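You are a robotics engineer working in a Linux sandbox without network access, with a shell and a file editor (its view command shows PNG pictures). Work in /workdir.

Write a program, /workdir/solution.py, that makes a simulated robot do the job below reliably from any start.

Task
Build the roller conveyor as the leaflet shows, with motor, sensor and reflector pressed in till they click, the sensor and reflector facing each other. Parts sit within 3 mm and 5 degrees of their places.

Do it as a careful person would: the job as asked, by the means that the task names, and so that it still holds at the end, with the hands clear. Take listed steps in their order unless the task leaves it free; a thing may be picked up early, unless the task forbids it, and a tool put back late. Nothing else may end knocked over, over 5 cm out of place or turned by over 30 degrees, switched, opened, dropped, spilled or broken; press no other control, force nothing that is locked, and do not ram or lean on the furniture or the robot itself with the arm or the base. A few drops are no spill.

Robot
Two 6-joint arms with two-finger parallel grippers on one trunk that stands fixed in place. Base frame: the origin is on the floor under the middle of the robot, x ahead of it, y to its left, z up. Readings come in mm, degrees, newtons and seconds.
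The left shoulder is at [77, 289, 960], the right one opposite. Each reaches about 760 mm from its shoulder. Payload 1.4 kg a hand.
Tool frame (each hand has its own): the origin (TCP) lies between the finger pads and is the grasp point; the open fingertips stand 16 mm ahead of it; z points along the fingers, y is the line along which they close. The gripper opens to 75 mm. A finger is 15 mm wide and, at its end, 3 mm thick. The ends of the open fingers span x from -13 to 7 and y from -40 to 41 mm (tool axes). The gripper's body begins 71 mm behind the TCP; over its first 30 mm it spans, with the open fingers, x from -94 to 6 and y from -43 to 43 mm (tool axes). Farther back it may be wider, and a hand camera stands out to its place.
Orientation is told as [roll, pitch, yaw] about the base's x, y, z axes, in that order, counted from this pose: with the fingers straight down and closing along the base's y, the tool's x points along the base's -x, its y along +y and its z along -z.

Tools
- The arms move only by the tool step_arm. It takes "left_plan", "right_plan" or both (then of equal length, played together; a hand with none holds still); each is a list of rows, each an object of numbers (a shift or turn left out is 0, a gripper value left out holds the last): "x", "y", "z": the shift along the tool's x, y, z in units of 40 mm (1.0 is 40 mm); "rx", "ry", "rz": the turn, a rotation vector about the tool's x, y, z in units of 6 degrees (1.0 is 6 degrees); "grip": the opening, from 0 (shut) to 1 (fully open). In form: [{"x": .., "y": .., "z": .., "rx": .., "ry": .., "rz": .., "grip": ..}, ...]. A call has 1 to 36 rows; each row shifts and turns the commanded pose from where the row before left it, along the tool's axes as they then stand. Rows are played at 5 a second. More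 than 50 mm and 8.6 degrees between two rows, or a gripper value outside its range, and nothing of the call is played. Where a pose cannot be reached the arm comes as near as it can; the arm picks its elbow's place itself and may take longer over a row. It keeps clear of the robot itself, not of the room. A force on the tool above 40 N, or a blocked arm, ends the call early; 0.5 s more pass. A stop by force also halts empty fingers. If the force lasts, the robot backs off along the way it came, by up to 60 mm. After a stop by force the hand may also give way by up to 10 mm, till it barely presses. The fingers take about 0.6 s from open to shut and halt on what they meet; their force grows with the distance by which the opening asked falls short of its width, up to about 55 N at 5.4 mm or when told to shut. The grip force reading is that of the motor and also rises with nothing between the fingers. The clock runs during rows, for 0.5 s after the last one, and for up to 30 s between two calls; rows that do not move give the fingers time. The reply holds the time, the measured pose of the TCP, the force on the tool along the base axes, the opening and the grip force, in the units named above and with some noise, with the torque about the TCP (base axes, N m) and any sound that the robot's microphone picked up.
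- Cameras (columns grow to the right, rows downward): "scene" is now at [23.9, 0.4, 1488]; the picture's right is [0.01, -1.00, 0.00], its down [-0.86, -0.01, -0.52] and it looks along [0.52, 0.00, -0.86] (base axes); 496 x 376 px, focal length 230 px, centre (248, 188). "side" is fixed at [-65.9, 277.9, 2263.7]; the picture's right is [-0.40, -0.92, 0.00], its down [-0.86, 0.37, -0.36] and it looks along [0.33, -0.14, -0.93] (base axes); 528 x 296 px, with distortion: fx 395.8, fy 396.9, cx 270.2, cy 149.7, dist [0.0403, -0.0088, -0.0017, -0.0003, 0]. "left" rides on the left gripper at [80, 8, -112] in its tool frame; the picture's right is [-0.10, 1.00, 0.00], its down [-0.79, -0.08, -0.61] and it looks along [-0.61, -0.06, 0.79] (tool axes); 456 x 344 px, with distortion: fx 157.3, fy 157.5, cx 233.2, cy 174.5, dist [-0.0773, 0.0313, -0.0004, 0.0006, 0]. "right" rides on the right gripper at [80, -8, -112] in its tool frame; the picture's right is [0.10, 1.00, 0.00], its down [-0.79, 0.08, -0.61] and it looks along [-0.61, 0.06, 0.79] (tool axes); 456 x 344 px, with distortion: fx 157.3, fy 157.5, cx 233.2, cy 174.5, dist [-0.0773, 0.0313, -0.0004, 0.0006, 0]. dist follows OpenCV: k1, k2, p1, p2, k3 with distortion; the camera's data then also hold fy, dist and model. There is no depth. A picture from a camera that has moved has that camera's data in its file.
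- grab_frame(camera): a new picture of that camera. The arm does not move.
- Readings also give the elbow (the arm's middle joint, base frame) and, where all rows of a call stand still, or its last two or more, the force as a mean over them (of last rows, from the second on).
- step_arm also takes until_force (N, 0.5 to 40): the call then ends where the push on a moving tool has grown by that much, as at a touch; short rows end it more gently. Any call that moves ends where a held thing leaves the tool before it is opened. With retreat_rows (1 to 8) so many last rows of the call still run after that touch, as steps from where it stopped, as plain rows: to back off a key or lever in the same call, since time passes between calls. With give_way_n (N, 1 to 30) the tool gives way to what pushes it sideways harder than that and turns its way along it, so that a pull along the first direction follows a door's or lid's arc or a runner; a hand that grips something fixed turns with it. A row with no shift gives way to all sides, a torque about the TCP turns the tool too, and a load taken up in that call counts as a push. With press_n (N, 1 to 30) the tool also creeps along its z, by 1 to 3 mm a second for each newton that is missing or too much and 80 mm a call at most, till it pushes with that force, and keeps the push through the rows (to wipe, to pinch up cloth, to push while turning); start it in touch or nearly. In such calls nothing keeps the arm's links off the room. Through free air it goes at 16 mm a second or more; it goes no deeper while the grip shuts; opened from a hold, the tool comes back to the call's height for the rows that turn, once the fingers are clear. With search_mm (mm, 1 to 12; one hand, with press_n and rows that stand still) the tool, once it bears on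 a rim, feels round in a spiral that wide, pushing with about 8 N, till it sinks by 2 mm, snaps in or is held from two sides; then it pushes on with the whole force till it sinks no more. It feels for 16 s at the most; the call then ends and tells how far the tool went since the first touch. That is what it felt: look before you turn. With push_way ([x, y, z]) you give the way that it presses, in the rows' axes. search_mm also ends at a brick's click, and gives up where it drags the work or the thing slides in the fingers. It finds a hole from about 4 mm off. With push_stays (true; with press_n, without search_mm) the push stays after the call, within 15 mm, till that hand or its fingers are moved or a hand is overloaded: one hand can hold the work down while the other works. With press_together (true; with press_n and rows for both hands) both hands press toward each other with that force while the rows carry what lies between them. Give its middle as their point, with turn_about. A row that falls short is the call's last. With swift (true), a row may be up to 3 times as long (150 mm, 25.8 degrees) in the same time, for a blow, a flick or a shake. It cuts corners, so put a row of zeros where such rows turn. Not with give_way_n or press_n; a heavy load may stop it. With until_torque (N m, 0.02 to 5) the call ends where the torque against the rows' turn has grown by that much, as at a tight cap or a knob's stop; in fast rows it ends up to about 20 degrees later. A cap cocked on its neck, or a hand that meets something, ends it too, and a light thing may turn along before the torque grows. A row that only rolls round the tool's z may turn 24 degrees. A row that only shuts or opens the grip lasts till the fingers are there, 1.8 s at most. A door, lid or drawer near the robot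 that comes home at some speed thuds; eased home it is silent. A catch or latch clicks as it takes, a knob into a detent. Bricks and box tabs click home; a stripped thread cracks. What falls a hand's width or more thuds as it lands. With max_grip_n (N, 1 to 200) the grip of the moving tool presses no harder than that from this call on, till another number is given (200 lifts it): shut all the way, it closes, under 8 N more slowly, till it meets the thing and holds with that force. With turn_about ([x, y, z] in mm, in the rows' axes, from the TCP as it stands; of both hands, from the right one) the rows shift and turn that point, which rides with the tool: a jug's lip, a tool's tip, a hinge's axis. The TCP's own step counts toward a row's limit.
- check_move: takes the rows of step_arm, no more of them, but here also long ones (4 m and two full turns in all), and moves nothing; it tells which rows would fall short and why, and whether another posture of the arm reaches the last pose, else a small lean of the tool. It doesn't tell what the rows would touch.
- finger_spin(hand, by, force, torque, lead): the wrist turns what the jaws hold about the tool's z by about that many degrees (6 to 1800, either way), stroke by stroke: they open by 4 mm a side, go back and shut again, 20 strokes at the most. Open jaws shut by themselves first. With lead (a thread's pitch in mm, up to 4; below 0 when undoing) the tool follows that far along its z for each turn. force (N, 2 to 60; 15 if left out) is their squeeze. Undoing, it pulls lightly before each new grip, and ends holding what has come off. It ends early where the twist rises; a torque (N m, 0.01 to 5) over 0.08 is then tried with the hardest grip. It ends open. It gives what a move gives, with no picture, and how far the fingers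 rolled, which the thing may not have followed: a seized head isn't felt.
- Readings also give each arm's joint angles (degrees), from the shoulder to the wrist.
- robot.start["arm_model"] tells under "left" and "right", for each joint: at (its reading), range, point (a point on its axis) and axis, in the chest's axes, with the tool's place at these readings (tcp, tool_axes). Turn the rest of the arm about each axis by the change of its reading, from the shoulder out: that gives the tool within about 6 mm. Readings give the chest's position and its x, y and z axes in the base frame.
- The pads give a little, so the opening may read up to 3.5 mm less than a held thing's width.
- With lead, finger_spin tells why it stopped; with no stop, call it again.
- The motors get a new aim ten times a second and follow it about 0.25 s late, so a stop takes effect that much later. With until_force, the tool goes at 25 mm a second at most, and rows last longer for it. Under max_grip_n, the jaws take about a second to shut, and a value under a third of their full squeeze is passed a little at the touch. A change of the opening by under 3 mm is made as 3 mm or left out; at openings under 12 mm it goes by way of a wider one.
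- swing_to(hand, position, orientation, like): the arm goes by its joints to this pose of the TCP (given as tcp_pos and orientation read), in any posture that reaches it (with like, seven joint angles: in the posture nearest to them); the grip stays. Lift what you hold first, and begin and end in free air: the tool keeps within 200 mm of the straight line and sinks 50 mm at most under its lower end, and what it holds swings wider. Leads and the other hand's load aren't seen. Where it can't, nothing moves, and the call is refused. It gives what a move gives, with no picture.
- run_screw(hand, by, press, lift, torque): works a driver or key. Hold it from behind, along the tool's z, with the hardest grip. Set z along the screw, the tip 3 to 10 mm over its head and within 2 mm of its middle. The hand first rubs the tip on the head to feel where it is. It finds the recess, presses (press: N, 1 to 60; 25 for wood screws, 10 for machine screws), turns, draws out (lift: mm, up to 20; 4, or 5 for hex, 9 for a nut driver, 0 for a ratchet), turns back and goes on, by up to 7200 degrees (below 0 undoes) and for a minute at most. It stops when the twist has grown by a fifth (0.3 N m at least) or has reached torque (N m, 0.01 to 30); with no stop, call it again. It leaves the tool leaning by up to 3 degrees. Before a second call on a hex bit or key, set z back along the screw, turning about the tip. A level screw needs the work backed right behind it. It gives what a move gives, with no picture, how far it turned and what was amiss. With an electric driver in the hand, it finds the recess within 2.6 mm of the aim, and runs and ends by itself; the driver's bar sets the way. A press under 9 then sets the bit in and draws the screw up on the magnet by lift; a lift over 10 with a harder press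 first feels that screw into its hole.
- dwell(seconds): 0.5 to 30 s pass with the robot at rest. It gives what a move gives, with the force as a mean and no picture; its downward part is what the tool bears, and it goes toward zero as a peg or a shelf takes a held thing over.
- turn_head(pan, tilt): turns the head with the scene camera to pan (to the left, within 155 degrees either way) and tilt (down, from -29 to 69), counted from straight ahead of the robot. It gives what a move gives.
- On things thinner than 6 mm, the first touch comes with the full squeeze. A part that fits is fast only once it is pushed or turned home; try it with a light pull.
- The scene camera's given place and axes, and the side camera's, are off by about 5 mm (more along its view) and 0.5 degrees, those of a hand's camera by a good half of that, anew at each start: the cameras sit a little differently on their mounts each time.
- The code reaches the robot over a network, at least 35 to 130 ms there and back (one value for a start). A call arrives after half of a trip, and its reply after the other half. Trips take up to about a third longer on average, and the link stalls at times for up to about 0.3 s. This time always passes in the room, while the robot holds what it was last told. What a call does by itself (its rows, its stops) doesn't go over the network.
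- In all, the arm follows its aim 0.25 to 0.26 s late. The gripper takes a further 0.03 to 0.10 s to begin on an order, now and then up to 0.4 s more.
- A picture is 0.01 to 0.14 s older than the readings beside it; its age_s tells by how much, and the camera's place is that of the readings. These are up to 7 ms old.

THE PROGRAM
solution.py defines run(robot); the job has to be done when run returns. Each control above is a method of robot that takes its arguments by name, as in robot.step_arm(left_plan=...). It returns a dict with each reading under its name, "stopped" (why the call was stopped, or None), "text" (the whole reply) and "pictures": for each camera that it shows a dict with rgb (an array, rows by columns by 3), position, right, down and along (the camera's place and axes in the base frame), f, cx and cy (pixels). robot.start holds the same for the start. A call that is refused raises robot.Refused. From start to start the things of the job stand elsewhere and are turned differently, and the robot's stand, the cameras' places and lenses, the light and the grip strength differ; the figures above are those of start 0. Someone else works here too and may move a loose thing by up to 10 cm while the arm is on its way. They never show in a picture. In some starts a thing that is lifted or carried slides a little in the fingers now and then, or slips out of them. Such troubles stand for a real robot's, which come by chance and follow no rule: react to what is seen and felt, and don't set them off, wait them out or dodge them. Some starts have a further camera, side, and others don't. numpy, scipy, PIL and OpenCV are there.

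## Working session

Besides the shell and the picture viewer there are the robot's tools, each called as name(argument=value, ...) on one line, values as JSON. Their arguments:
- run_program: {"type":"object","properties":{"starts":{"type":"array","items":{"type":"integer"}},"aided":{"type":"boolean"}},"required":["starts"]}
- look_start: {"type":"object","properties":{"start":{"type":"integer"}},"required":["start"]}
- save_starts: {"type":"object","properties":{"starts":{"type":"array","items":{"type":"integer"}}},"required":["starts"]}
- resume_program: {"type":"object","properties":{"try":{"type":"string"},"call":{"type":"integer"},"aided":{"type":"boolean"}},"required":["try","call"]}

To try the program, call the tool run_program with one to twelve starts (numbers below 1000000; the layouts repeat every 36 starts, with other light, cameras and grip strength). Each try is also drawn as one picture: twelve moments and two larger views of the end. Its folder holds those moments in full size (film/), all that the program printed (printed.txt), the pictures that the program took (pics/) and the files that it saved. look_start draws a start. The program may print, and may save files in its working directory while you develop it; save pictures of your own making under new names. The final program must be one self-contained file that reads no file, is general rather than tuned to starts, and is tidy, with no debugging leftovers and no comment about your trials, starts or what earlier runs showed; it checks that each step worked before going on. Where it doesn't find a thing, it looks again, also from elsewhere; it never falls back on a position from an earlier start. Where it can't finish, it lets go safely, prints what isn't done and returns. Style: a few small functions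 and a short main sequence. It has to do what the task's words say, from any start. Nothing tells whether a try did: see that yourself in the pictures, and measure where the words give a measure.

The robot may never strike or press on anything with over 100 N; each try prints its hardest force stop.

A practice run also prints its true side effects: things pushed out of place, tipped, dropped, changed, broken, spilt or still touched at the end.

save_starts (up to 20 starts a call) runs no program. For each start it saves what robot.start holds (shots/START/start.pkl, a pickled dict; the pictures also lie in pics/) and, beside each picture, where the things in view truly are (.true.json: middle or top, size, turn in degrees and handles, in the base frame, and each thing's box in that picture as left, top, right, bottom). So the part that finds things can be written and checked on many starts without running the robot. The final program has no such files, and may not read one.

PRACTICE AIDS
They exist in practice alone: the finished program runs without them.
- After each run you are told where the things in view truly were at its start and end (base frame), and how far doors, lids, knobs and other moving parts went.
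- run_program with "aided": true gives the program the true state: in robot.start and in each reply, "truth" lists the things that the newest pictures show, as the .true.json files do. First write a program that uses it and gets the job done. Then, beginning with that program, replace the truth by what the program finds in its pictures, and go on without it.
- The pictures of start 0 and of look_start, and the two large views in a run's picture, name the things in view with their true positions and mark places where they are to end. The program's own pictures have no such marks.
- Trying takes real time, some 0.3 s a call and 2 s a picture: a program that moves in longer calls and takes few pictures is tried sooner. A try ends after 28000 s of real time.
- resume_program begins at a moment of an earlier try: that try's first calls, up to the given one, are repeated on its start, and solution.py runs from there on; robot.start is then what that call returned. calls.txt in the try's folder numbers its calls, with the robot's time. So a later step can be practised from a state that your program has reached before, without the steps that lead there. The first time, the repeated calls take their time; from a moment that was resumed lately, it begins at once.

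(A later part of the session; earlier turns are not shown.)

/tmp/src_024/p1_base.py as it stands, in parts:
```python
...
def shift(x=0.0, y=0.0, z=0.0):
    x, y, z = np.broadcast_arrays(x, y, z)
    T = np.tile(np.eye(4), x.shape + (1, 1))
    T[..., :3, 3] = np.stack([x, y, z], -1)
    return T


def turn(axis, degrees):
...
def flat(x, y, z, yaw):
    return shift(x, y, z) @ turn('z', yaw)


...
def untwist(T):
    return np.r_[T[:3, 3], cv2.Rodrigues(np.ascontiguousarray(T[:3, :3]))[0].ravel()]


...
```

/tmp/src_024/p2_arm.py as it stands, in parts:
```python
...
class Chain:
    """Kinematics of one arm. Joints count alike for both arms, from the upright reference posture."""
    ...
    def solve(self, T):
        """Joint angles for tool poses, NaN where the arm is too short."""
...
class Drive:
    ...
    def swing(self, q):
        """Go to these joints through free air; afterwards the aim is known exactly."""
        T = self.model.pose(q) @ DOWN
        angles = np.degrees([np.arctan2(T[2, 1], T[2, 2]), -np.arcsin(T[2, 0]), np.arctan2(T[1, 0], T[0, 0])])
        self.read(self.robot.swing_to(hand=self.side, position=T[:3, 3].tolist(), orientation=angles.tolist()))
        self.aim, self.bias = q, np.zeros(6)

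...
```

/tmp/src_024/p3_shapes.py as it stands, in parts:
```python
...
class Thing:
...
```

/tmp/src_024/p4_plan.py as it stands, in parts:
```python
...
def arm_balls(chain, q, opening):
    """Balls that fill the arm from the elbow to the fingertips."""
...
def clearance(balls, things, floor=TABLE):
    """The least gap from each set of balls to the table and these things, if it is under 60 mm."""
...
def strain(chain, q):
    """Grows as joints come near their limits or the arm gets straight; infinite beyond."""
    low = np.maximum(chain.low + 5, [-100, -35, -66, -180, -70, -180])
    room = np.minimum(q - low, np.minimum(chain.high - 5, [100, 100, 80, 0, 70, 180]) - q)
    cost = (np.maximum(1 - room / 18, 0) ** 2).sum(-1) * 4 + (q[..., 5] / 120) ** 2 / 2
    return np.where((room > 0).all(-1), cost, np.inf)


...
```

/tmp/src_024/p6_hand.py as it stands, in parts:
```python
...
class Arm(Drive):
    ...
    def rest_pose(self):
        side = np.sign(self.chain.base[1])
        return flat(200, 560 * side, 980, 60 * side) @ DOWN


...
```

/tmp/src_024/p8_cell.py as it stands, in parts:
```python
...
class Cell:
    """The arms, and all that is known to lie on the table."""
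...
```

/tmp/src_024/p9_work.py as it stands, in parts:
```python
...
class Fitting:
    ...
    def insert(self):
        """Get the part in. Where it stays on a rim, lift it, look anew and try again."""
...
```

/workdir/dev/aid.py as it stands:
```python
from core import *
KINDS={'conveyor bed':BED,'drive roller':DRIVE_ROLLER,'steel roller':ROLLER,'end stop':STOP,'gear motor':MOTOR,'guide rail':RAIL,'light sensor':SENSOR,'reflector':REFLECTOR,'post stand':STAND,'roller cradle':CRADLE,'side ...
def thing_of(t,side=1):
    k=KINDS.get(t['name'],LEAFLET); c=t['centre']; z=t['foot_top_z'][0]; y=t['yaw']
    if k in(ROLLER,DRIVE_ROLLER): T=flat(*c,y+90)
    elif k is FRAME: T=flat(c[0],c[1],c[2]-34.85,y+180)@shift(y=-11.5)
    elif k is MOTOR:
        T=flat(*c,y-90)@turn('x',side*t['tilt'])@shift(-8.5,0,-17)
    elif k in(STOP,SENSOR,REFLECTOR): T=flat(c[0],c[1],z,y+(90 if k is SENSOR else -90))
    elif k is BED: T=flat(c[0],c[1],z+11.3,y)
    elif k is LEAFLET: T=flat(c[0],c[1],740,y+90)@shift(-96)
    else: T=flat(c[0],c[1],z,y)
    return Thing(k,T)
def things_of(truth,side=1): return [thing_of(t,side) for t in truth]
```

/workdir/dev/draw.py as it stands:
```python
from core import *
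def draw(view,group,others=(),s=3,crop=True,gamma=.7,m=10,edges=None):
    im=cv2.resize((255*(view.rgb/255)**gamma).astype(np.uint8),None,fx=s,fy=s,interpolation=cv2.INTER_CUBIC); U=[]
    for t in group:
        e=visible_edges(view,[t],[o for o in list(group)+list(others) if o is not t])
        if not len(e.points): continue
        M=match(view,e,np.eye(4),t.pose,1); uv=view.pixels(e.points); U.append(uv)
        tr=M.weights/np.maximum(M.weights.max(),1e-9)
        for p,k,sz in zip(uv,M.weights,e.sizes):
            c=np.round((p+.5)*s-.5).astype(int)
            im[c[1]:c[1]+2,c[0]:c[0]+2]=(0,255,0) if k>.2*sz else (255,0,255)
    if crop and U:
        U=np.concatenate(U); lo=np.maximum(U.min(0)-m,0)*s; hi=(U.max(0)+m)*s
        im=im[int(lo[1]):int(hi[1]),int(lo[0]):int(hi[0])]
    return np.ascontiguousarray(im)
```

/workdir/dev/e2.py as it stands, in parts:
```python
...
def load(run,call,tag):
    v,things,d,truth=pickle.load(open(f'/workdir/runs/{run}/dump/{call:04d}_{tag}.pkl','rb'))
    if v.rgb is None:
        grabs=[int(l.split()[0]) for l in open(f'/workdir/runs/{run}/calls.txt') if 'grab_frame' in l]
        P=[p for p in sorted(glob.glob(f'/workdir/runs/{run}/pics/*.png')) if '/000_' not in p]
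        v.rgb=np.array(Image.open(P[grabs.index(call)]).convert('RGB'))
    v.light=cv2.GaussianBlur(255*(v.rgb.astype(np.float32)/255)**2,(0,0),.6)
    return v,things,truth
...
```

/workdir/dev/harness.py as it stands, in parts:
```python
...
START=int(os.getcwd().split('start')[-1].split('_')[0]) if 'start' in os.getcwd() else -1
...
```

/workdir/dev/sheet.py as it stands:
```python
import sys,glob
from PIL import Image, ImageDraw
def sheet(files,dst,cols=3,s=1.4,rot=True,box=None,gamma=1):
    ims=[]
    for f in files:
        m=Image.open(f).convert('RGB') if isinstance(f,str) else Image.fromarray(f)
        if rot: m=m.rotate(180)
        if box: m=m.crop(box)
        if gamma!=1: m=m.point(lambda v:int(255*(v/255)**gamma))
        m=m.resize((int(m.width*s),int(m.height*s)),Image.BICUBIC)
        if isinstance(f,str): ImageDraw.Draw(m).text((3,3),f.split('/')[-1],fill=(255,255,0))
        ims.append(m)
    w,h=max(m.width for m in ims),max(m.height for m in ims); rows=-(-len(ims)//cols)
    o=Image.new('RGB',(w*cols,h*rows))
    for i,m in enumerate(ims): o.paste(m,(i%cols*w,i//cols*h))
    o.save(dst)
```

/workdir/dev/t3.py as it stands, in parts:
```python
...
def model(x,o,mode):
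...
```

```bash
cd /workdir; awk '$1>=419 && $1<=468' runs/024_start1/notes.txt | grep -v "nudge\|twins" | cut -c1-130;  awk '$1>=436 && $1<=449' runs/024_start1/trace.txt | cut -c1-150; echo; awk '$1>=154' runs/024_start11/notes.txt | cut -c1-130 | head -24; echo; grep "end stop" runs/024_start4/notes.txt | cut -c1-130 | head -12
```

```text
419 882s view 0.63 415.45 [-1.9 -3.0 0.4 0.2 0.1 -0.2]
419 882s check True 0.57 71.18 [-0.5 0.8 -0.9 -0.2 -0.4 -0.1] true [0.7 2.1 44.7] err [-0.5 -2.2 0.5]
419 882s STEP 6 steel roller
423 904s refresh steel roller 0.00 0.55 115.59 off [83.5 -56.5 -44.9]
423 904s take steel roller inf 0 0 None
423 904s TROUBLE no way to grasp the steel roller
427 933s refresh steel roller 0.34 0.68 110.50 off [23.0 -89.9 -44.8]
427 933s take steel roller 33.98 0 166 75.00
429 955s refresh steel roller 0.43 0.56 2.87 off [25.7 -89.7 -44.9]
431 957s close 30 0.51 44.03 [0.4 -1.3 0.2 0.0 0.0 -0.2]
431 957s close 30 0.49 78.38 [1.1 -0.5 0.9 -0.0 0.0 -0.1]
436 963s close 0 0.38 51.17 [0.8 0.1 0.2 0.0 -0.0 0.4]
436 963s close 0 0.44 128.50 [1.5 0.2 0.9 -0.0 -0.0 0.2]
440 968s gripped 0.00 22 [-8.7 14.8 -2.2 2.6 3.7 -0.3]
445 975s gripped 0.00 22 [-10.5 17.4 -4.8 3.4 4.4 -0.6]
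449 979s TROUBLE the steel roller is not in the fingers as it should be
453 996s refresh steel roller 0.56 0.58 8.77 off [35.0 -96.1 -44.6]
453 996s take steel roller 19.92 0 165 66.00
455 1014s refresh steel roller 0.46 0.69 8.76 off [43.4 -94.6 -44.7]
457 1016s close 30 0.72 43.01 [-0.7 1.1 -0.3 -0.0 0.0 -0.1]
457 1016s close 30 0.64 80.21 [-0.0 0.4 -0.7 0.0 -0.0 -0.0]
459 1018s close 0 0.62 44.77 [-1.7 1.3 -0.5 0.0 0.0 0.1]
459 1018s close 0 0.60 122.35 [0.3 -0.2 -1.6 0.0 -0.1 0.1]
460 1020s gripped 0.00 22 [-2.1 10.1 -6.4 2.2 0.4 -0.1]
463 1024s gripped 0.00 22 [-1.7 11.6 -8.5 2.4 0.6 -0.2]
467 1028s TROUBLE the steel roller is not in the fingers as it should be
437 l 3 q -44.53 70.56 -46.63 -26.59 11.01 -10.12 lag 0.30 -1.28 -2.77 -1.18 0.16 -0.42 bias 0.30 0.09 -2.44 -0.22 -0.74 -0.52 F [2.7, -2.3, -0.3] w 7
438 l 3 q -44.53 70.61 -46.54 -26.82 10.99 -10.03 lag 0.30 0.09 -2.53 -1.38 0.34 0.15 bias 0.30 0.14 -2.44 -0.36 -0.62 -0.52 F [-0.1, 0.7, 1.7] w 75.0
439 l 3 q -44.53 70.65 -46.60 -26.81 11.09 -10.01 lag 0.30 0.10 -2.38 -1.70 0.38 0.15 bias 0.30 0.14 -2.44 -0.52 -0.50 -0.52 F [2.3, -2.8, 2.3] w 75.0
440 l 2 q -45.04 69.84 -46.52 -30.66 11.53 -8.83 lag 0.81 0.92 -2.46 2.15 -0.05 -1.03 bias 0.30 0.14 -2.44 -0.83 -0.46 -0.52 F [0.3, -2.9, 2.6] w 0.0
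441 l 2 q -45.03 69.91 -46.61 -30.56 11.63 -8.89 lag 0.80 0.85 -2.37 2.06 -0.16 -0.98 bias 0.30 0.14 -2.44 -0.83 -0.46 -0.52 F [-0.4, 1.1, 2.3] w 75.0
442 l 2 q -45.03 69.82 -46.77 -31.01 11.63 -8.83 lag 0.30 -1.62 -2.28 0.52 -0.46 -0.58 bias 0.30 0.14 -2.44 -0.83 -0.46 -0.52 F [2.8, -2.7, -1.1] w 75
443 l 3 q -45.03 69.79 -46.26 -31.83 11.67 -8.92 lag 0.30 0.17 -2.96 1.80 -0.50 -1.08 bias 0.30 0.14 -2.44 -0.35 -0.46 -0.52 F [4.8, -4.8, -1.1] w 75.
444 l 5 q -45.03 69.26 -45.63 -31.69 11.62 -8.79 lag 0.30 -1.25 -3.07 2.68 -0.41 -0.04 bias 0.30 0.14 -2.44 0.93 -0.46 -0.52 F [4.1, -5.1, -1.2] w 75.
445 l 2 q -45.03 68.93 -45.55 -31.76 11.39 -8.58 lag 0.30 -0.92 -3.15 2.75 -0.18 -0.25 bias 0.30 0.18 -2.44 1.81 -0.46 -0.53 F [2.4, -1.7, -1.2] w 0.0
446 l 2 q -45.03 69.01 -45.67 -31.33 11.45 -8.61 lag 0.30 -1.00 -3.03 2.33 -0.24 -0.22 bias 0.30 0.18 -2.44 1.81 -0.46 -0.53 F [1.6, -1.9, -1.7] w 75.
447 l 2 q -45.03 68.60 -45.00 -31.40 11.50 -8.60 lag 0.30 -1.25 -3.11 2.77 -0.51 -0.53 bias 0.30 0.18 -2.44 1.81 -0.46 -0.53 F [6.6, -5.9, -1.5] w 75.
448 l 2 q -45.03 68.28 -44.57 -31.89 11.53 -8.55 lag 0.30 -1.25 -2.87 1.59 -0.49 0.03 bias 0.30 0.21 -2.44 1.91 -0.46 -0.53 F [6.8, -7.2, -1.6] w 75.0
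449 l 2 q -45.03 68.20 -44.40 -32.09 11.51 -8.57 lag 0.30 -1.38 -2.62 2.23 -0.44 0.14 bias 0.30 0.23 -2.44 2.03 -0.46 -0.53 F [2.1, -2.4, -2.3] w 75.0

154 335s view 0.71 194.46 [-0.3 -5.5 -0.3 0.7 -0.4 -0.2]
154 335s check True 0.69 555.21 [1.2 0.6 2.5 0.6 0.2 0.3] true [-0.0 57.2 34.7] err [0.0 0.3 0.1]
154 335s STEP 2 side frame
158 350s refresh side frame 0.93 0.31 7.03 off [-8.4 6.0 1.0]
158 350s TROUBLE something has been moved
161 356s find side frame 0.80 0.73 [630.1 379.4 774.9] off [-0.9 0.4 -0.1]
161 356s find side frame 0.65 0.73 [630.1 379.4 774.9] off [-0.9 0.4 -0.1]
163 363s refresh side frame 0.95 0.38 4.61 off [-3.1 3.4 -2.1]
163 363s TROUBLE something has been moved
166 369s find side frame 0.80 0.74 [630.1 379.4 774.8] off [-0.9 0.4 -0.2]
166 369s find side frame 0.65 0.74 [630.1 379.4 774.8] off [-0.9 0.4 -0.2]
168 376s refresh side frame 0.95 0.32 4.75 off [-3.4 3.4 -1.5]
168 376s TROUBLE something has been moved
171 382s find side frame 0.80 0.74 [629.6 379.1 775.2] off [-1.4 0.1 0.2]
171 382s find side frame 0.65 0.74 [629.6 379.1 775.2] off [-1.4 0.1 0.2]
173 389s refresh side frame 0.95 0.37 5.11 off [-3.3 3.7 -1.8]
173 389s TROUBLE something has been moved

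4 4s find end stop 0.80 0.58 [569.6 -247.9 769.8] off [7.6 2.1 -0.2]
4 4s find end stop 0.65 0.58 [569.6 -247.9 769.8] off [7.6 2.1 -0.2]
46 115s find end stop 0.80 0.29 [541.1 -133.1 770.1] off [-20.9 116.9 0.1]
46 115s find end stop 0.65 0.29 [541.1 -133.1 770.1] off [-20.9 116.9 0.1]
48 122s find end stop 0.70 0.19 [404.3 -220.3 778.0] off [-157.7 29.7 8.0]
48 122s find end stop 0.55 0.19 [404.3 -220.3 778.0] off [-157.7 29.7 8.0]
50 127s find end stop 0.70 0.29 [541.1 -133.1 770.1] off [-20.9 116.9 0.1]
50 127s find end stop 0.55 0.29 [541.1 -133.1 770.1] off [-20.9 116.9 0.1]
53 137s find end stop 0.70 0.29 [541.1 -133.1 770.1] off [-20.9 116.9 0.1]
53 137s find end stop 0.55 0.29 [541.1 -133.1 770.1] off [-20.9 116.9 0.1]
56 146s find end stop 0.70 0.27 [381.3 -203.2 769.3] off [-180.7 46.8 -0.7]
56 146s find end stop 0.55 0.27 [381.3 -203.2 769.3] off [-180.7 46.8 -0.7]
```

```bash
cd /workdir; grep " find \|spot" runs/024_start4/notes.txt | grep -v "end stop" | cut -c1-120 | head -34; echo;  grep " find \|spot\|TROUB" runs/024_start1/notes.txt | awk '$1>300' | cut -c1-120 | head -20; grep "refresh steel" runs/024_start1/notes.txt | awk '$1>300 && $1<424' | cut -c1-120
```

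```text
4 4s find bed 0.80 1.22 [513.8 180.5 752.8] off [1.8 -3.5 -1.0]
4 4s find leaflet 0.80 1.06 [775.0 146.8 870.9]
4 4s find guide rail 0.80 0.95 [336.8 354.6 748.0] off [2.8 -7.4 -0.0]
4 4s find guide rail 0.80 0.91 [536.3 507.8 748.0] off [3.3 -7.2 0.0]
4 4s find cradle 0.80 1.17 [418.6 -144.5 744.2]
4 4s find stand 0.80 1.25 [565.3 -140.3 743.9]
4 4s find sensor 0.80 0.69 [563.2 -108.2 799.9] off [3.2 0.8 -0.2]
4 4s find reflector 0.80 0.71 [572.8 -172.1 799.7] off [5.8 1.9 -0.3]
4 4s find side frame 0.80 0.96 [607.8 527.9 774.7] off [-1.2 -9.1 -0.3]
4 4s find side frame 0.80 0.85 [480.4 513.1 774.9] off [1.4 -8.9 -0.1]
4 4s find steel roller 0.80 0.78 [310.7 -76.6 751.0] off [4.7 -0.6 0.0]
4 4s find drive roller 0.80 1.13 [516.9 -336.7 751.1] off [2.9 3.3 0.1]
4 4s find motor 0.80 0.84 [574.7 -26.3 754.0] off [1.7 -0.2 0.0]
4 4s find sensor 0.65 0.69 [563.2 -108.2 799.9] off [3.2 0.8 -0.2]
4 4s find reflector 0.65 0.71 [572.8 -172.1 799.7] off [5.8 1.9 -0.3]
4 4s find steel roller 0.65 0.78 [310.7 -76.6 751.0] off [4.7 -0.6 0.0]
4 4s find steel roller 0.65 0.69 [564.4 -251.4 750.9] off [149.4 -17.4 -8.1]
4 4s find steel roller 0.65 0.67 [414.0 -140.0 759.2] off [-1.0 6.0 0.2]
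4 4s find steel roller 0.65 0.77 [420.7 -58.3 758.8] off [5.7 -0.3 -0.2]
48 122s spot [640.0 -195.0 755.0] True
50 127s spot [685.0 -495.0 755.0] True
53 137s spot [205.0 480.0 755.0] True
56 146s spot [205.0 -480.0 755.0] True
58 152s spot [580.0 -420.0 755.0] True
61 166s spot [205.0 255.0 755.0] True
64 179s spot [430.0 -330.0 755.0] True
67 191s spot [670.0 540.0 755.0] True
69 196s spot [430.0 540.0 755.0] True
72 207s spot [610.0 -105.0 755.0] True
75 218s spot [205.0 -360.0 755.0] True
78 231s spot [280.0 45.0 755.0] True
80 237s spot [385.0 240.0 755.0] True
82 243s spot [655.0 450.0 755.0] True
84 250s spot [220.0 570.0 755.0] True

370 790s TROUBLE something has been moved
374 802s find steel roller 0.80 1.02 [364.0 -37.6 751.0] off [2.0 2.4 0.0]
423 904s TROUBLE no way to grasp the steel roller
449 979s TROUBLE the steel roller is not in the fingers as it should be
467 1028s TROUBLE the steel roller is not in the fingers as it should be
488 1080s TROUBLE the steel roller is not in the fingers as it should be
325 704s refresh steel roller 1.00 0.86 7.22 off [-2.1 0.2 -1.2]
327 709s refresh steel roller 1.00 0.79 2.72 off [-3.9 0.3 0.8]
370 790s refresh steel roller 0.00 -0.23 139.10 off [127.7 -73.8 -45.0]
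377 818s refresh steel roller 1.00 0.69 2.10 off [-0.0 2.6 -0.3]
379 826s refresh steel roller 1.00 0.88 2.26 off [-1.9 3.8 0.2]
423 904s refresh steel roller 0.00 0.55 115.59 off [83.5 -56.5 -44.9]
```

```bash
cd /workdir/dev; cat > pic.py <<'E'
import sys,glob,re,numpy as np
from PIL import Image
from sheet import sheet
def pic(run,call):
    d=f'/workdir/runs/{run}'; calls=[int(l.split()[0]) for l in open(d+'/calls.txt') if 'grab_frame' in l]
    fs=sorted((f for f in glob.glob(d+'/pics/*.png') if not f.split('/')[-1].startswith('000')),key=lambda f:int(f.split('/')[-1].split('_')[0]))
    return fs[calls.index(call)]
if __name__=='__main__':
    ims=[]
    for a in sys.argv[3:]:
        run,c=a.split(':'); f=pic(run.replace('s','_start'),int(c)); im=np.array(Image.open(f).convert('RGB')); ims.append(im if 'scene' in f else np.ascontiguousarray(im[::-1,::-1]))
    sheet(ims,'/workdir/view/a.png',int(sys.argv[1]),float(sys.argv[2]),False)
E
python pic.py 3 1.2 024s4:46 024s11:158 024s1:370 024s1:423 024s14:44 024s2:78
```

```text
(no output)
```

View /workdir/view/a.png

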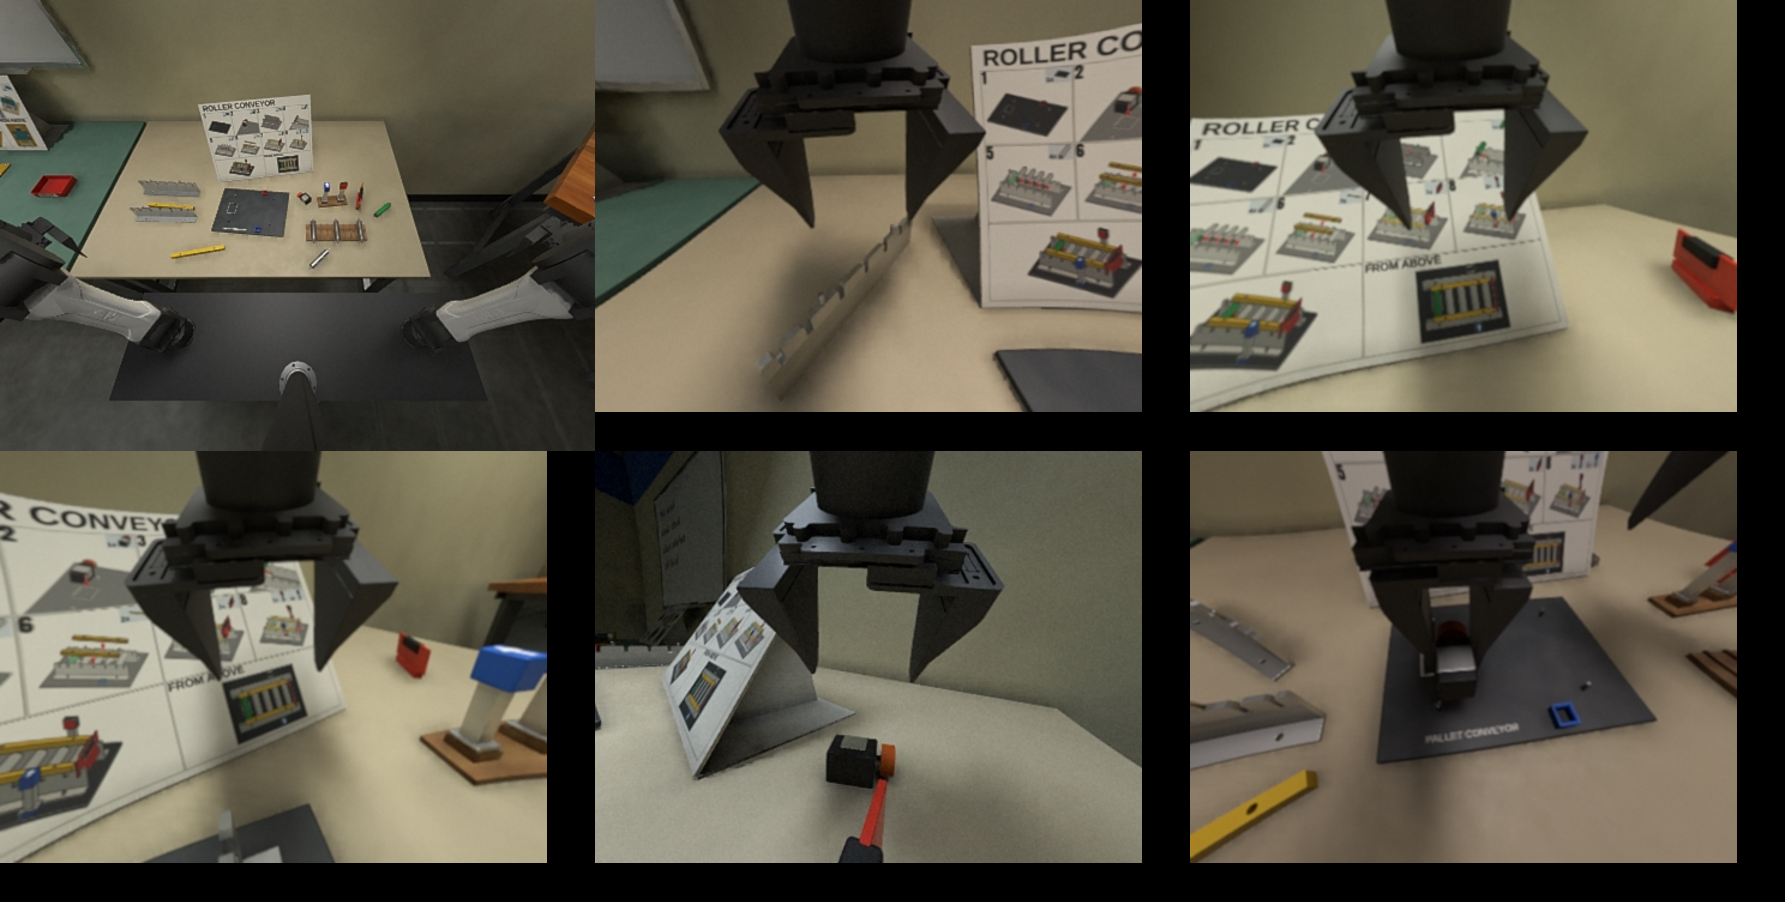

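```bash
cd /workdir; grep " find \|spot\|TROUB\|refresh" runs/024_start1/notes.txt | awk '$1<130' | cut -c1-120 | head -60; for s in 2 5 6 7 8 9 10 11 12 14; do echo -n "s$s: "; grep " find " runs/024_start$s/notes.txt | awk '{d=$(NF-8)+0} {print}' | python3 -c "
import sys,re
o=[]
for l in sys.stdin:
    m=re.search(r'find (.*?) (0\.\d\d) (-?\d\.\d\d) \[(.*?)\](?: off \[(.*?)\])?',l)
    if float(m[3])>=float(m[2]):
        e=max(abs(float(v)) for v in m[5].split()) if m[5] else 0
        o.append(m[1][-6:]+m[3]+('!!' if e>20 else ''))
print(' '.join(x for x in o if '!!' in x or float(x.replace('!!','')[-4:])<0.8))"; done
```

```text
4 5s find bed 0.80 1.21 [349.4 101.6 754.7] off [1.4 2.6 0.8]
4 5s find leaflet 0.80 0.72 [629.8 55.3 873.5]
4 5s find guide rail 0.80 1.29 [232.1 406.7 748.2] off [1.1 4.7 0.2]
4 5s find guide rail 0.80 1.19 [286.3 378.4 748.1] off [2.3 4.4 0.1]
4 5s find cradle 0.80 1.24 [301.0 -283.5 744.9] off [1.0 2.5 0.4]
4 5s find stand 0.80 1.15 [442.1 -222.8 744.2]
4 5s find end stop 0.80 0.65 [589.2 -328.1 770.2] off [-7.8 7.9 0.2]
4 5s find sensor 0.80 0.81 [450.7 -191.8 800.0] off [1.7 1.2 -0.1]
4 5s find reflector 0.80 0.94 [436.4 -255.3 799.7] off [3.4 0.7 -0.3]
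4 5s find side frame 0.80 1.02 [406.7 372.9 775.2] off [1.7 3.9 0.2]
4 5s find side frame 0.80 0.93 [593.6 408.6 775.3] off [1.6 3.6 0.3]
4 5s find steel roller 0.80 0.85 [644.3 -28.1 751.1] off [292.3 42.9 0.1]
4 5s find steel roller 0.80 0.80 [559.1 -22.0 751.0] off [207.1 49.0 0.0]
4 5s find steel roller 0.80 0.82 [545.9 195.5 751.2] off [193.9 266.5 0.2]
4 5s find steel roller 0.80 0.89 [478.9 -440.0 751.2] off [0.9 5.0 0.2]
4 5s find drive roller 0.80 1.25 [297.1 -329.8 758.9] off [1.1 1.2 -0.1]
4 5s find motor 0.80 0.98 [547.2 -229.1 754.1] off [2.2 3.0 0.1]
4 5s find leaflet 0.65 0.69 [597.3 76.5 867.4]
4 5s find end stop 0.65 0.65 [589.2 -328.1 770.2] off [-7.8 7.9 0.2]
46 141s find end stop 0.80 0.86 [601.1 -335.3 769.7] off [4.1 0.7 -0.3]
48 149s refresh motor 1.00 1.00 4.52 off [0.1 0.1 -2.1]
48 149s refresh end stop 1.00 0.70 5.21 off [2.8 -2.6 -0.6]
50 163s refresh motor 1.00 1.19 1.13 off [-0.3 -0.6 -1.5]
50 163s refresh end stop 1.00 0.97 5.74 off [-0.7 -2.0 0.2]
72 225s refresh motor 1.00 0.19 171.05 off [53.9 -103.8 6.7]
72 225s TROUBLE something has been moved
78 240s find motor 0.80 1.06 [263.1 -119.6 757.1] off [0.1 2.4 0.0]
81 252s refresh motor 1.00 0.97 5.71 off [4.9 1.4 -2.6]
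81 252s refresh cradle 0.75 1.10 5.11 off [5.1 2.3 -0.5]
83 260s refresh motor 1.00 0.90 2.68 off [2.3 1.5 -2.4]
84 261s TROUBLE the left arm was held up
89 273s refresh motor 1.00 1.01 1.72 off [3.3 0.5 -3.0]
89 273s refresh cradle 0.77 1.12 3.25 off [2.7 1.4 -0.7]
91 281s refresh motor 1.00 0.87 1.51 off [2.6 1.6 -2.5]
s2: sensor0.75 roller0.76
s5: sensor0.70 roller0.73  frame0.74
s6: sensor0.77 roller0.72
s7: sensor0.70  frame0.60
s8: sensor0.73 roller0.79 roller0.73
s9: sensor0.79 roller0.75 roller0.73
s10:  frame0.69 roller0.72
s11: sensor0.77  frame0.73 roller0.78 roller0.77  frame0.73  frame0.74  frame0.74
s12: roller0.78 roller0.77
s14: eaflet0.77 roller0.77
```

```bash
cd /workdir; awk '$1>=474' runs/024_start8/notes.txt | cut -c1-130; awk '$1>=474' runs/024_start8/trace.txt | cut -c1-120;  echo; awk '$1>=98 && $1<=175' runs/024_start7/notes.txt | grep -v "view\|nudge\|twins\|refresh" | cut -c1-140 | head -60
```

```text
474 877s close 0 0.88 99.14 [-0.2 0.4 0.2 -0.0 0.0 0.2]
474 877s close 0 0.89 323.73 [-0.1 0.1 0.1 -0.0 0.0 0.0]
474 877s twins [0.99] [0] [3.60]
475 878s gripped 13.00 14 [0.9 0.9 0.7 0.1 0.1 -0.1]
477 881s load 0.86 62.52 [-0.2 -0.1 -0.5 -0.0 -0.3 0.0] 13.00
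479 891s watch 3.20 321.77 85.23
479 891s TROUBLE no clear way for the right arm
481 895s watch 3.20 321.77 85.23
481 895s TROUBLE no clear way for the right arm
483 899s watch 3.20 321.77 85.23
483 899s TROUBLE no clear way for the right arm
485 903s watch 3.20 321.77 85.23
485 903s TROUBLE no clear way for the right arm
475 l 2 q 38.47 18.62 51.99 -71.36 1.30 59.85 lag 0.66 1.16 0.19 -0.62 0.18 0.30 bias 0.28 0.18 -0.27 -0.22 0.01 -0.23 F
476 l 9 q 38.31 9.05 49.22 -59.11 1.25 59.95 lag -0.16 -0.69 -1.15 0.58 0.06 0.26 bias 0.28 0.18 -0.27 -0.22 0.01 -0.23 
478 l 36 q -24.81 25.38 4.84 -30.71 0.03 -32.91 lag -0.25 0.95 -0.70 0.57 -0.13 -2.05 bias 0.06 0.04 -0.07 -0.03 0.00 -0
479 l 9 q -35.13 29.90 -0.33 -29.77 -0.23 -49.90 lag -0.33 1.12 0.51 -0.90 0.04 -0.75 bias 0.06 0.04 -0.07 -0.03 0.00 -0
480 l 2 q -35.15 29.91 -0.29 -29.81 -0.23 -49.88 lag -0.31 1.12 0.47 -0.86 0.04 -0.77 bias 0.09 0.09 -0.07 -0.03 0.26 -0
481 l 5 q -35.15 30.13 -0.39 -29.83 0.35 -49.85 lag 0.66 1.26 -0.82 -0.84 0.87 -0.87 bias 0.09 0.09 -0.07 -0.03 0.26 -0.
482 l 2 q -35.15 30.19 -0.52 -29.78 0.35 -49.89 lag 0.66 1.20 -0.70 -0.90 0.87 -0.84 bias 0.09 0.06 -0.09 -0.03 0.26 -0.
483 l 4 q -35.15 30.02 -0.45 -29.81 0.33 -49.99 lag 0.66 -1.19 0.61 -0.87 0.28 -0.77 bias 0.09 0.06 -0.09 -0.03 0.26 -0.
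484 l 2 q -35.15 30.00 -0.42 -29.82 0.33 -49.98 lag 0.66 -1.17 0.58 -0.86 0.28 -0.78 bias 0.09 0.06 -0.09 -0.03 0.26 -0.
485 l 4 q -35.13 30.02 -0.38 -29.95 0.26 -50.14 lag 0.64 0.05 -0.14 -0.73 0.34 -0.67 bias 0.09 0.06 -0.09 -0.03 0.26 -0.

98 251s upright [-0.9 -1.3 5.2 -0.2 -0.3 0.2]
100 253s bed [1.0 -0.1 5.1 -0.2 -0.7 0.1] true [-79.4 10.2 20.8] err [-0.6 -1.0 1.5]
100 253s sunk 4.77 5.54
101 255s press 12 [0.5 0.4 4.9 -0.0 -0.6 0.2]
102 257s press 18 [0.1 0.6 2.2 0.1 -0.5 0.2]
103 258s press 24 [0.4 1.8 1.4 0.3 -0.5 0.2]
105 262s watch 11.09 408.43 85.84
107 268s bed [1.2 1.9 47.5 0.0 -0.8 -0.0] true [-81.4 11.2 64.8] err [-0.4 -1.7 -0.1]
108 268s load 0.66 95.87 [0.6 0.0 -1.2 -0.1 3.6 0.1] 27.50
108 268s both [2.7 1.8 48.8 -0.1 -4.4 -0.1] true [-81.4 11.2 64.8] err [-0.4 -1.3 1.7]
108 268s corner [2.5 1.6 -2.2 -1.2] 2
110 271s bed [0.3 -3.8 13.4 1.4 -3.0 0.0] true [-75.3 8.4 28.8] err [-0.5 -0.5 2.1]
112 272s bed [0.6 -3.3 12.7 1.6 -3.0 0.0] true [-76.4 9.3 28.8] err [0.1 -1.2 1.4]
114 273s bed [1.5 -0.5 12.8 2.0 -3.3 0.5] true [-78.4 10.3 28.8] err [-0.5 -1.2 1.6]
116 275s bed [1.5 -1.6 12.8 2.0 -3.2 -0.9] true [-77.4 10.3 28.8] err [-0.3 -1.3 1.5]
116 275s aimed [0.1 -0.6 -0.1 -0.6 -0.2 0.9] [0.6 -0.3 1.0] 4
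117 276s dipped 4.60 [3.3 0.6 5.2 2.9 -3.9 -0.7]
118 278s slid [0.7 -0.9 4.9 4.0 -4.4 -0.2]
119 280s upright [0.8 -1.0 5.6 -0.1 -0.4 -0.1]
121 282s bed [2.2 -0.4 5.6 0.1 -1.0 -0.2] true [-79.4 11.2 20.8] err [-0.1 -0.8 2.1]
121 282s sunk 5.25 6.27
122 284s press 12 [1.5 0.0 5.5 0.3 -0.8 -0.2]
123 285s press 18 [1.7 0.3 3.9 0.3 -0.8 -0.1]
124 287s press 24 [1.3 0.5 2.6 0.4 -0.7 -0.2]
126 291s watch 5.48 406.72 101.76
129 300s bed [2.1 -1.1 48.1 0.1 -0.8 -0.2] true [-78.4 11.3 64.8] err [-0.4 -0.9 0.5]
130 300s load 0.69 83.22 [-2.3 -0.3 -1.6 0.1 -0.6 -0.1] 27.50
130 300s both [-0.4 -0.8 49.7 0.1 -0.1 -0.1] true [-78.4 11.3 64.8] err [-0.7 -3.2 2.0]
130 300s corner [2.8 1.8 -1.9 -0.9] 3
132 303s bed [-3.7 -2.3 13.4 2.0 2.9 -0.1] true [-77.4 9.3 27.8] err [0.3 -3.6 2.2]
134 304s bed [-3.8 -2.6 13.4 2.0 2.9 -0.5] true [-76.4 9.3 26.8] err [-0.3 -3.8 3.2]
136 305s bed [-4.0 -2.8 13.5 2.0 2.9 -0.5] true [-76.4 9.3 26.8] err [-0.2 -4.0 3.4]
138 306s bed [-4.1 -2.8 13.5 2.0 2.9 -0.5] true [-76.4 9.3 26.8] err [-0.1 -4.1 3.4]
138 306s aimed [-1.0 -0.6 -1.0 -0.8 -0.1 0.5] [0.6 -0.2 1.0] 4
139 308s dipped 4.60 [-3.0 -0.0 7.5 3.1 2.5 -0.4]
140 310s slid [-1.1 -1.7 8.1 3.9 2.8 -0.6]
141 312s upright [-1.2 -1.8 6.5 0.1 0.2 0.0]
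143 314s bed [-2.1 0.1 5.2 -0.1 0.4 -0.2] true [-79.4 10.2 20.8] err [-0.7 -3.7 1.4]
143 314s sunk 4.87 5.34
144 315s press 12 [-2.7 0.9 5.3 0.1 0.6 -0.1]
145 317s press 18 [-2.6 1.3 4.4 0.2 0.6 -0.1]
146 319s press 24 [-2.6 1.7 4.0 0.3 0.6 -0.1]
148 322s watch 7.16 406.73 102.20
150 325s bed [-2.1 0.1 48.6 -0.0 0.5 -0.2] true [-79.4 10.2 63.8] err [-0.6 -3.7 1.8]
151 325s load 0.70 77.66 [0.6 -0.2 0.2 0.1 1.3 -0.0] 27.50
151 325s both [-1.2 0.3 48.3 0.1 -0.8 -0.2] true [-79.4 10.2 63.8] err [-0.9 -3.2 1.7]
151 325s corner [2.7 1.7 -2.0 -1.0] 3
153 327s bed [-4.5 -4.1 13.3 1.5 3.3 -0.4] true [-75.3 8.4 26.8] err [-0.0 -3.4 3.1]
155 328s bed [-3.9 -2.2 12.4 2.1 3.2 -0.3] true [-77.3 8.3 26.8] err [0.2 -2.8 2.2]
155 328s aimed [-0.4 -0.6 0.1 -0.4 -0.2 0.3] [0.6 -0.2 1.0] 2
156 330s dipped 4.60 [-3.7 0.1 4.7 3.1 3.0 -0.1]
157 332s slid [-4.0 -1.0 5.1 4.0 4.1 -0.1]
158 334s upright [-4.7 -1.2 5.5 0.2 0.3 0.4]
160 336s bed [-4.1 0.4 4.4 0.3 0.3 0.4] true [-79.3 7.2 19.8] err [-1.0 -2.8 1.7]
160 336s sunk 4.16 4.57
161 338s press 12 [-4.8 0.9 4.2 0.5 0.5 0.5]
162 339s press 18 [-4.9 1.3 3.7 0.6 0.5 0.5]
163 341s press 24 [-5.2 1.6 3.3 0.7 0.6 0.5]
164 343s press 30 [-3.5 6.0 -1.1 1.5 0.3 0.5]
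166 346s watch 9.63 406.72 103.34
```

```bash
cd /workdir
cat > dev/probe.py <<'E'
from harness import *
def run(robot):
    cell=Cell(robot); rng=np.random.default_rng(START); out=[]
    for a in cell.arms: a.swing(a.model.solve(a.rest_pose()))
    arm=cell.arms[START%2]; sg=1-2*(START%2)
    home=flat(330,289*sg,960,0)@DOWN; arm.swing(arm.model.solve(home))
    while len(out)<330:
        T=flat(170,sg*rng.uniform(-150,520),rng.uniform(748,860),rng.uniform(-130,130))@turn('y',rng.uniform(-50,45))@turn('x',rng.normal(0,12))@DOWN
        P=shift(np.arange(136,-1,-4.))@T; q=arm.model.solve(P)
        ok=np.isfinite(strain(arm.model,q))
        if not ok[:20].all(): continue
        n=ok.argmin() if not ok.all() else len(ok); P=P[:n]; q=q[:n]
        c=clearance(arm_balls(arm.model,q,np.full(n,75)),cell.things,0)
        if c[0]<25 or c[-1]>0: continue
        A=np.r_[[home],P]; st=[untwist(X)/np.repeat([40,np.radians(6)],3) for X in inv(A[:-1])@A[1:]]
        plan=[dict(zip(('x','y','z','rx','ry','rz'),s.tolist())) for s in st]
        try: t=robot.check_move(**{arm.side+'_plan':plan})['text']
        except robot.Refused as e: t='REF '+str(e)
        out.append((q,t))
    pickle.dump((out,robot.start),open('probe.pkl','wb'))
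E
cat > solution.py <<'E'
import sys; sys.path.insert(0,'/workdir/dev')
from probe import run
E
```

```text
(no output)
```

run_program(starts=[6,9], aided=true)

```text
start 6: the program ran to its end; ended at 36 s after 333 calls; force stops 0; side effects: none; picture: runs/025_start6/film.png
truly, at the start (base frame, mm): conveyor bed middle [377.0, 101.0, 752.0], turned -92.0 degrees; side frame middle [393.0, 442.0, 775.0], turned -96.0 degrees; guide rail middle [259.0, 358.0, 748.0], turned 78.0 degrees; side frame middle [569.0, 455.0, 775.0], turned 27.0 degrees; guide rail middle [192.0, 504.0, 748.0], turned 82.0 degrees; drive roller middle [242.0, -130.0, 751.0], turned -173.0 degrees; steel roller middle [315.0, -284.0, 759.0], turned -90.0 degrees; steel roller middle [202.0, 10.0, 751.0], turned 28.0 degrees; steel roller middle [608.0, -168.0, 751.0], turned -8.0 degrees; steel roller middle [430.0, -406.0, 751.0], turned -93.0 degrees; end stop middle [409.0, -342.0, 770.0], turned -87.0 degrees; gear motor middle [389.0, -116.0, 754.0], turned -56.0 degrees; light sensor middle [465.0, -161.0, 800.0], turned -83.0 degrees; reflector middle [471.0, -225.0, 800.0], turned -83.0 degrees; roller cradle middle [315.0, -195.0, 746.0], turned -90.0 degrees; post stand middle [468.0, -193.0, 749.0], turned -83.0 degrees
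truly, at the end (base frame, mm): conveyor bed middle [377.0, 101.0, 752.0], turned -92.0 degrees; side frame middle [393.0, 442.0, 775.0], turned -96.0 degrees; guide rail middle [259.0, 358.0, 748.0], turned 78.0 degrees; side frame middle [569.0, 455.0, 775.0], turned 27.0 degrees; guide rail middle [192.0, 504.0, 748.0], turned 82.0 degrees; drive roller middle [242.0, -130.0, 751.0], turned -173.0 degrees; steel roller middle [315.0, -284.0, 759.0], turned -90.0 degrees; steel roller middle [202.0, 10.0, 751.0], turned 28.0 degrees; steel roller middle [608.0, -168.0, 751.0], turned -8.0 degrees; steel roller middle [430.0, -406.0, 751.0], turned -93.0 degrees; end stop middle [409.0, -342.0, 770.0], turned -87.0 degrees; gear motor middle [389.0, -116.0, 754.0], turned -56.0 degrees; light sensor middle [465.0, -161.0, 800.0], turned -83.0 degrees; reflector middle [471.0, -225.0, 800.0], turned -83.0 degrees; conveyor leaflet middle [663.0, 123.0, 873.0], turned -90.0 degrees

start 9: the program ran to its end; ended at 22 s after 333 calls; force stops 0; side effects: none; picture: runs/025_start9/film.png
truly, at the start (base frame, mm): conveyor bed middle [405.0, 108.0, 752.0], turned -82.0 degrees; side frame middle [442.0, 400.0, 775.0], turned -73.0 degrees; guide rail middle [292.0, 435.0, 748.0], turned 112.0 degrees; side frame middle [559.0, 485.0, 775.0], turned -80.0 degrees; guide rail middle [197.0, 319.0, 748.0], turned 90.0 degrees; drive roller middle [215.0, -258.0, 751.0], turned 165.0 degrees; steel roller middle [239.0, 10.0, 751.0], turned 5.0 degrees; steel roller middle [345.0, -140.0, 759.0], turned -98.0 degrees; steel roller middle [555.0, -408.0, 751.0], turned 19.0 degrees; steel roller middle [333.0, -227.0, 759.0], turned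 -98.0 degrees; end stop middle [456.0, -301.0, 770.0], turned -76.0 degrees; gear motor middle [629.0, -187.0, 754.0], turned -68.0 degrees; light sensor middle [489.0, -111.0, 800.0], turned -88.0 degrees; reflector middle [491.0, -176.0, 800.0], turned -88.0 degrees; roller cradle middle [333.0, -226.0, 746.0], turned -98.0 degrees; conveyor leaflet middle [683.0, 101.0, 873.0], turned -84.0 degrees
truly, at the end (base frame, mm): conveyor bed middle [405.0, 108.0, 752.0], turned -82.0 degrees; side frame middle [442.0, 400.0, 775.0], turned -73.0 degrees; guide rail middle [292.0, 435.0, 748.0], turned 112.0 degrees; side frame middle [559.0, 485.0, 775.0], turned -80.0 degrees; guide rail middle [197.0, 319.0, 748.0], turned 90.0 degrees; drive roller middle [215.0, -258.0, 751.0], turned 165.0 degrees; steel roller middle [239.0, 10.0, 751.0], turned 5.0 degrees; steel roller middle [345.0, -140.0, 759.0], turned -98.0 degrees; steel roller middle [555.0, -408.0, 751.0], turned 19.0 degrees; steel roller middle [333.0, -227.0, 759.0], turned -98.0 degrees; end stop middle [456.0, -301.0, 770.0], turned -76.0 degrees; gear motor middle [629.0, -187.0, 754.0], turned -68.0 degrees; light sensor middle [489.0, -111.0, 800.0], turned -88.0 degrees; reflector middle [491.0, -176.0, 800.0], turned -88.0 degrees; roller cradle middle [333.0, -226.0, 746.0], turned -98.0 degrees; post stand middle [489.0, -143.0, 749.0], turned -88.0 degrees
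```

```bash
cd /workdir/dev; cat > pr1.py <<'E'
from harness import *
D=[]
for s in (6,9):
    out,start=pickle.load(open(f'../runs/025_start{s}/probe.pkl','rb')); ch=Chain(start,('left','right')[s%2])
    if s==6:
        for q,t in out[:3]: print(len(q),t[:420])
    for q,t in out:
        m=re.search(r"row (\d+)[^;]*?meet the robot",t); D.append((ch,q,int(m[1])-1 if m else None))
M=[Thing(MOUNT,shift(z=820))]
rows=[]
for ch,q,k in D:
    i=k if k is not None else len(q)-1
    B=arm_balls(ch,q[i][None],np.array([75]))[0]; c=clearance(B[:,None],M,0); j=c.argmin()
    rows.append((k is not None,c[j],j,c[7+40],i))
R=np.array(rows,float); print(R[:,0].mean())
for j in np.unique(R[:,2]):
    a=R[(R[:,2]==j)&(R[:,0]>0)&(R[:,4]>0),1]; b=R[(R[:,2]==j)&(R[:,0]==0),1]
    print(int(j),BODY_BALLS[int(j)-7] if 7<=j<BULKY else '',len(a),np.percentile(a,[0,10,50,90,100]).round(0) if len(a) else '', 'free',len(b),np.percentile(b,[0,50]).round(0) if len(b) else '')
E
python pr1.py
```

```text
35 left hand would fall short: row 26, 27, 28, 29, 30, 31, 32, 33, 34, 35 (row 26: the arm would meet the robot's body; short by 4.0 mm and 0.0 degrees; no clear posture reaches the last pose from here)
35 left hand would fall short: row 25, 26, 27, 28, 29, 30, 31, 32, 33, 34, 35 (row 25: the arm would meet the robot's body; short by 7.0 mm and 0.0 degrees; no clear posture reaches the last pose from here)
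26 left hand would fall short: row 23, 24, 25, 26 (row 23: the arm would meet the robot's body; short by 5.0 mm and 0.0 degrees; no clear posture reaches the last pose from here; it does with the tool turned by [28.0, 1.0, 9.0] degrees about the base axes)
0.953030303030303
5  11 [-26. -22. -10.  -3.   2.] free 0 
7 [-84. -32. -68.  13.] 8 [-22. -18.  -8.   7.   9.] free 0 
8 [-84. -32. -92.  13.] 14 [-10.  -2.   2.   6.   8.] free 0 
13 [-84.  32. -68.  13.] 6 [-27. -21.  -5.   7.   8.] free 0 
14 [-84.  32. -92.  13.] 20 [-3. -2.  2.  3.  5.] free 0 
39 [ -4. -32. -68.  13.] 14 [-15. -12.  -4.  11.  29.] free 0 
40 [ -4. -32. -92.  13.] 13 [-17. -11.  -2.   4.  11.] free 0 
45 [ -4.  32. -68.  13.] 13 [-17. -10.  -6.  -1.   1.] free 1 [-3. -3.]
46 [ -4.  32. -92.  13.] 7 [-10.  -8.  -2.   2.   6.] free 0 
47 [  80.    0. -112.   20.] 134 [-51. -40. -18.  -3.   9.] free 26 [-41. -20.]
48 [  55.    0. -120.   14.] 4 [-17. -14.  -4.   4.   7.] free 1 [-5. -5.]
49 [  30.    0. -120.   14.] 1 [-8. -8. -8. -8. -8.] free 0 
50 [ -44.    0. -130.   45.] 13 [-25. -21.  -6.   0.   3.] free 0 
51  3 [-6. -6. -6. -4. -4.] free 0 
53  29 [-7. -6. -5. -3. 23.] free 1 [-0. -0.]
54  2 [-6. -6. -6. -6. -6.] free 0 
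56  26 [-7. -6. -4. -2. 24.] free 0 
60  3 [-3. -3. -2. -1. -1.] free 0 
64  4 [-3. -3. -2. -1. -0.] free 0 
69  6 [-4. -3.  0.  5.  8.] free 0 
74  4 [-5. -4. -0.  5.  6.] free 0 
79  2 [-3. -2.  2.  5.  6.] free 0 
84  7 [-1.  0.  2.  7.  9.] free 0 
85  6 [-17. -16. -13. -13. -12.] free 0 
89  7 [-13. -11.   1.   3.   4.] free 0 
90  2 [-13. -13. -12. -11. -11.] free 0 
94  5 [-11. -10.  -2.   4.   5.] free 0 
95  2 [-22. -21. -18. -15. -14.] free 0 
96  1 [-17. -17. -17. -17. -17.] free 0 
98  1 [-20. -20. -20. -20. -20.] free 0 
99  15 [-17. -16.  -9.   3.   6.] free 0 
100  2 [-17. -16. -12.  -7.  -6.] free 0 
101  1 [-22. -22. -22. -22. -22.] free 0 
102  1 [-14. -14. -14. -14. -14.] free 0 
104  11 [-13. -13.  -7.  -0.   1.] free 0 
105  30 [-19. -13.  -2.   3.   4.] free 0 
106  6 [-14. -14. -11.  -3.   3.] free 0 
107  4 [-18. -16.  -8.   1.   3.] free 0 
108  5 [-18. -12.  -1.   8.  11.] free 0 
109  71 [-19. -10.  -4.   1.   6.] free 1 [-2. -2.]
110  28 [-23. -19.  -3.   5.   7.] free 0 
112  4 [-15. -10.   1.   3.   3.] free 0 
113  5 [-15. -13.  -4.   0.   1.] free 0 
114  78 [-19. -13.  -3.   2.  21.] free 1 [-11. -11.]
```

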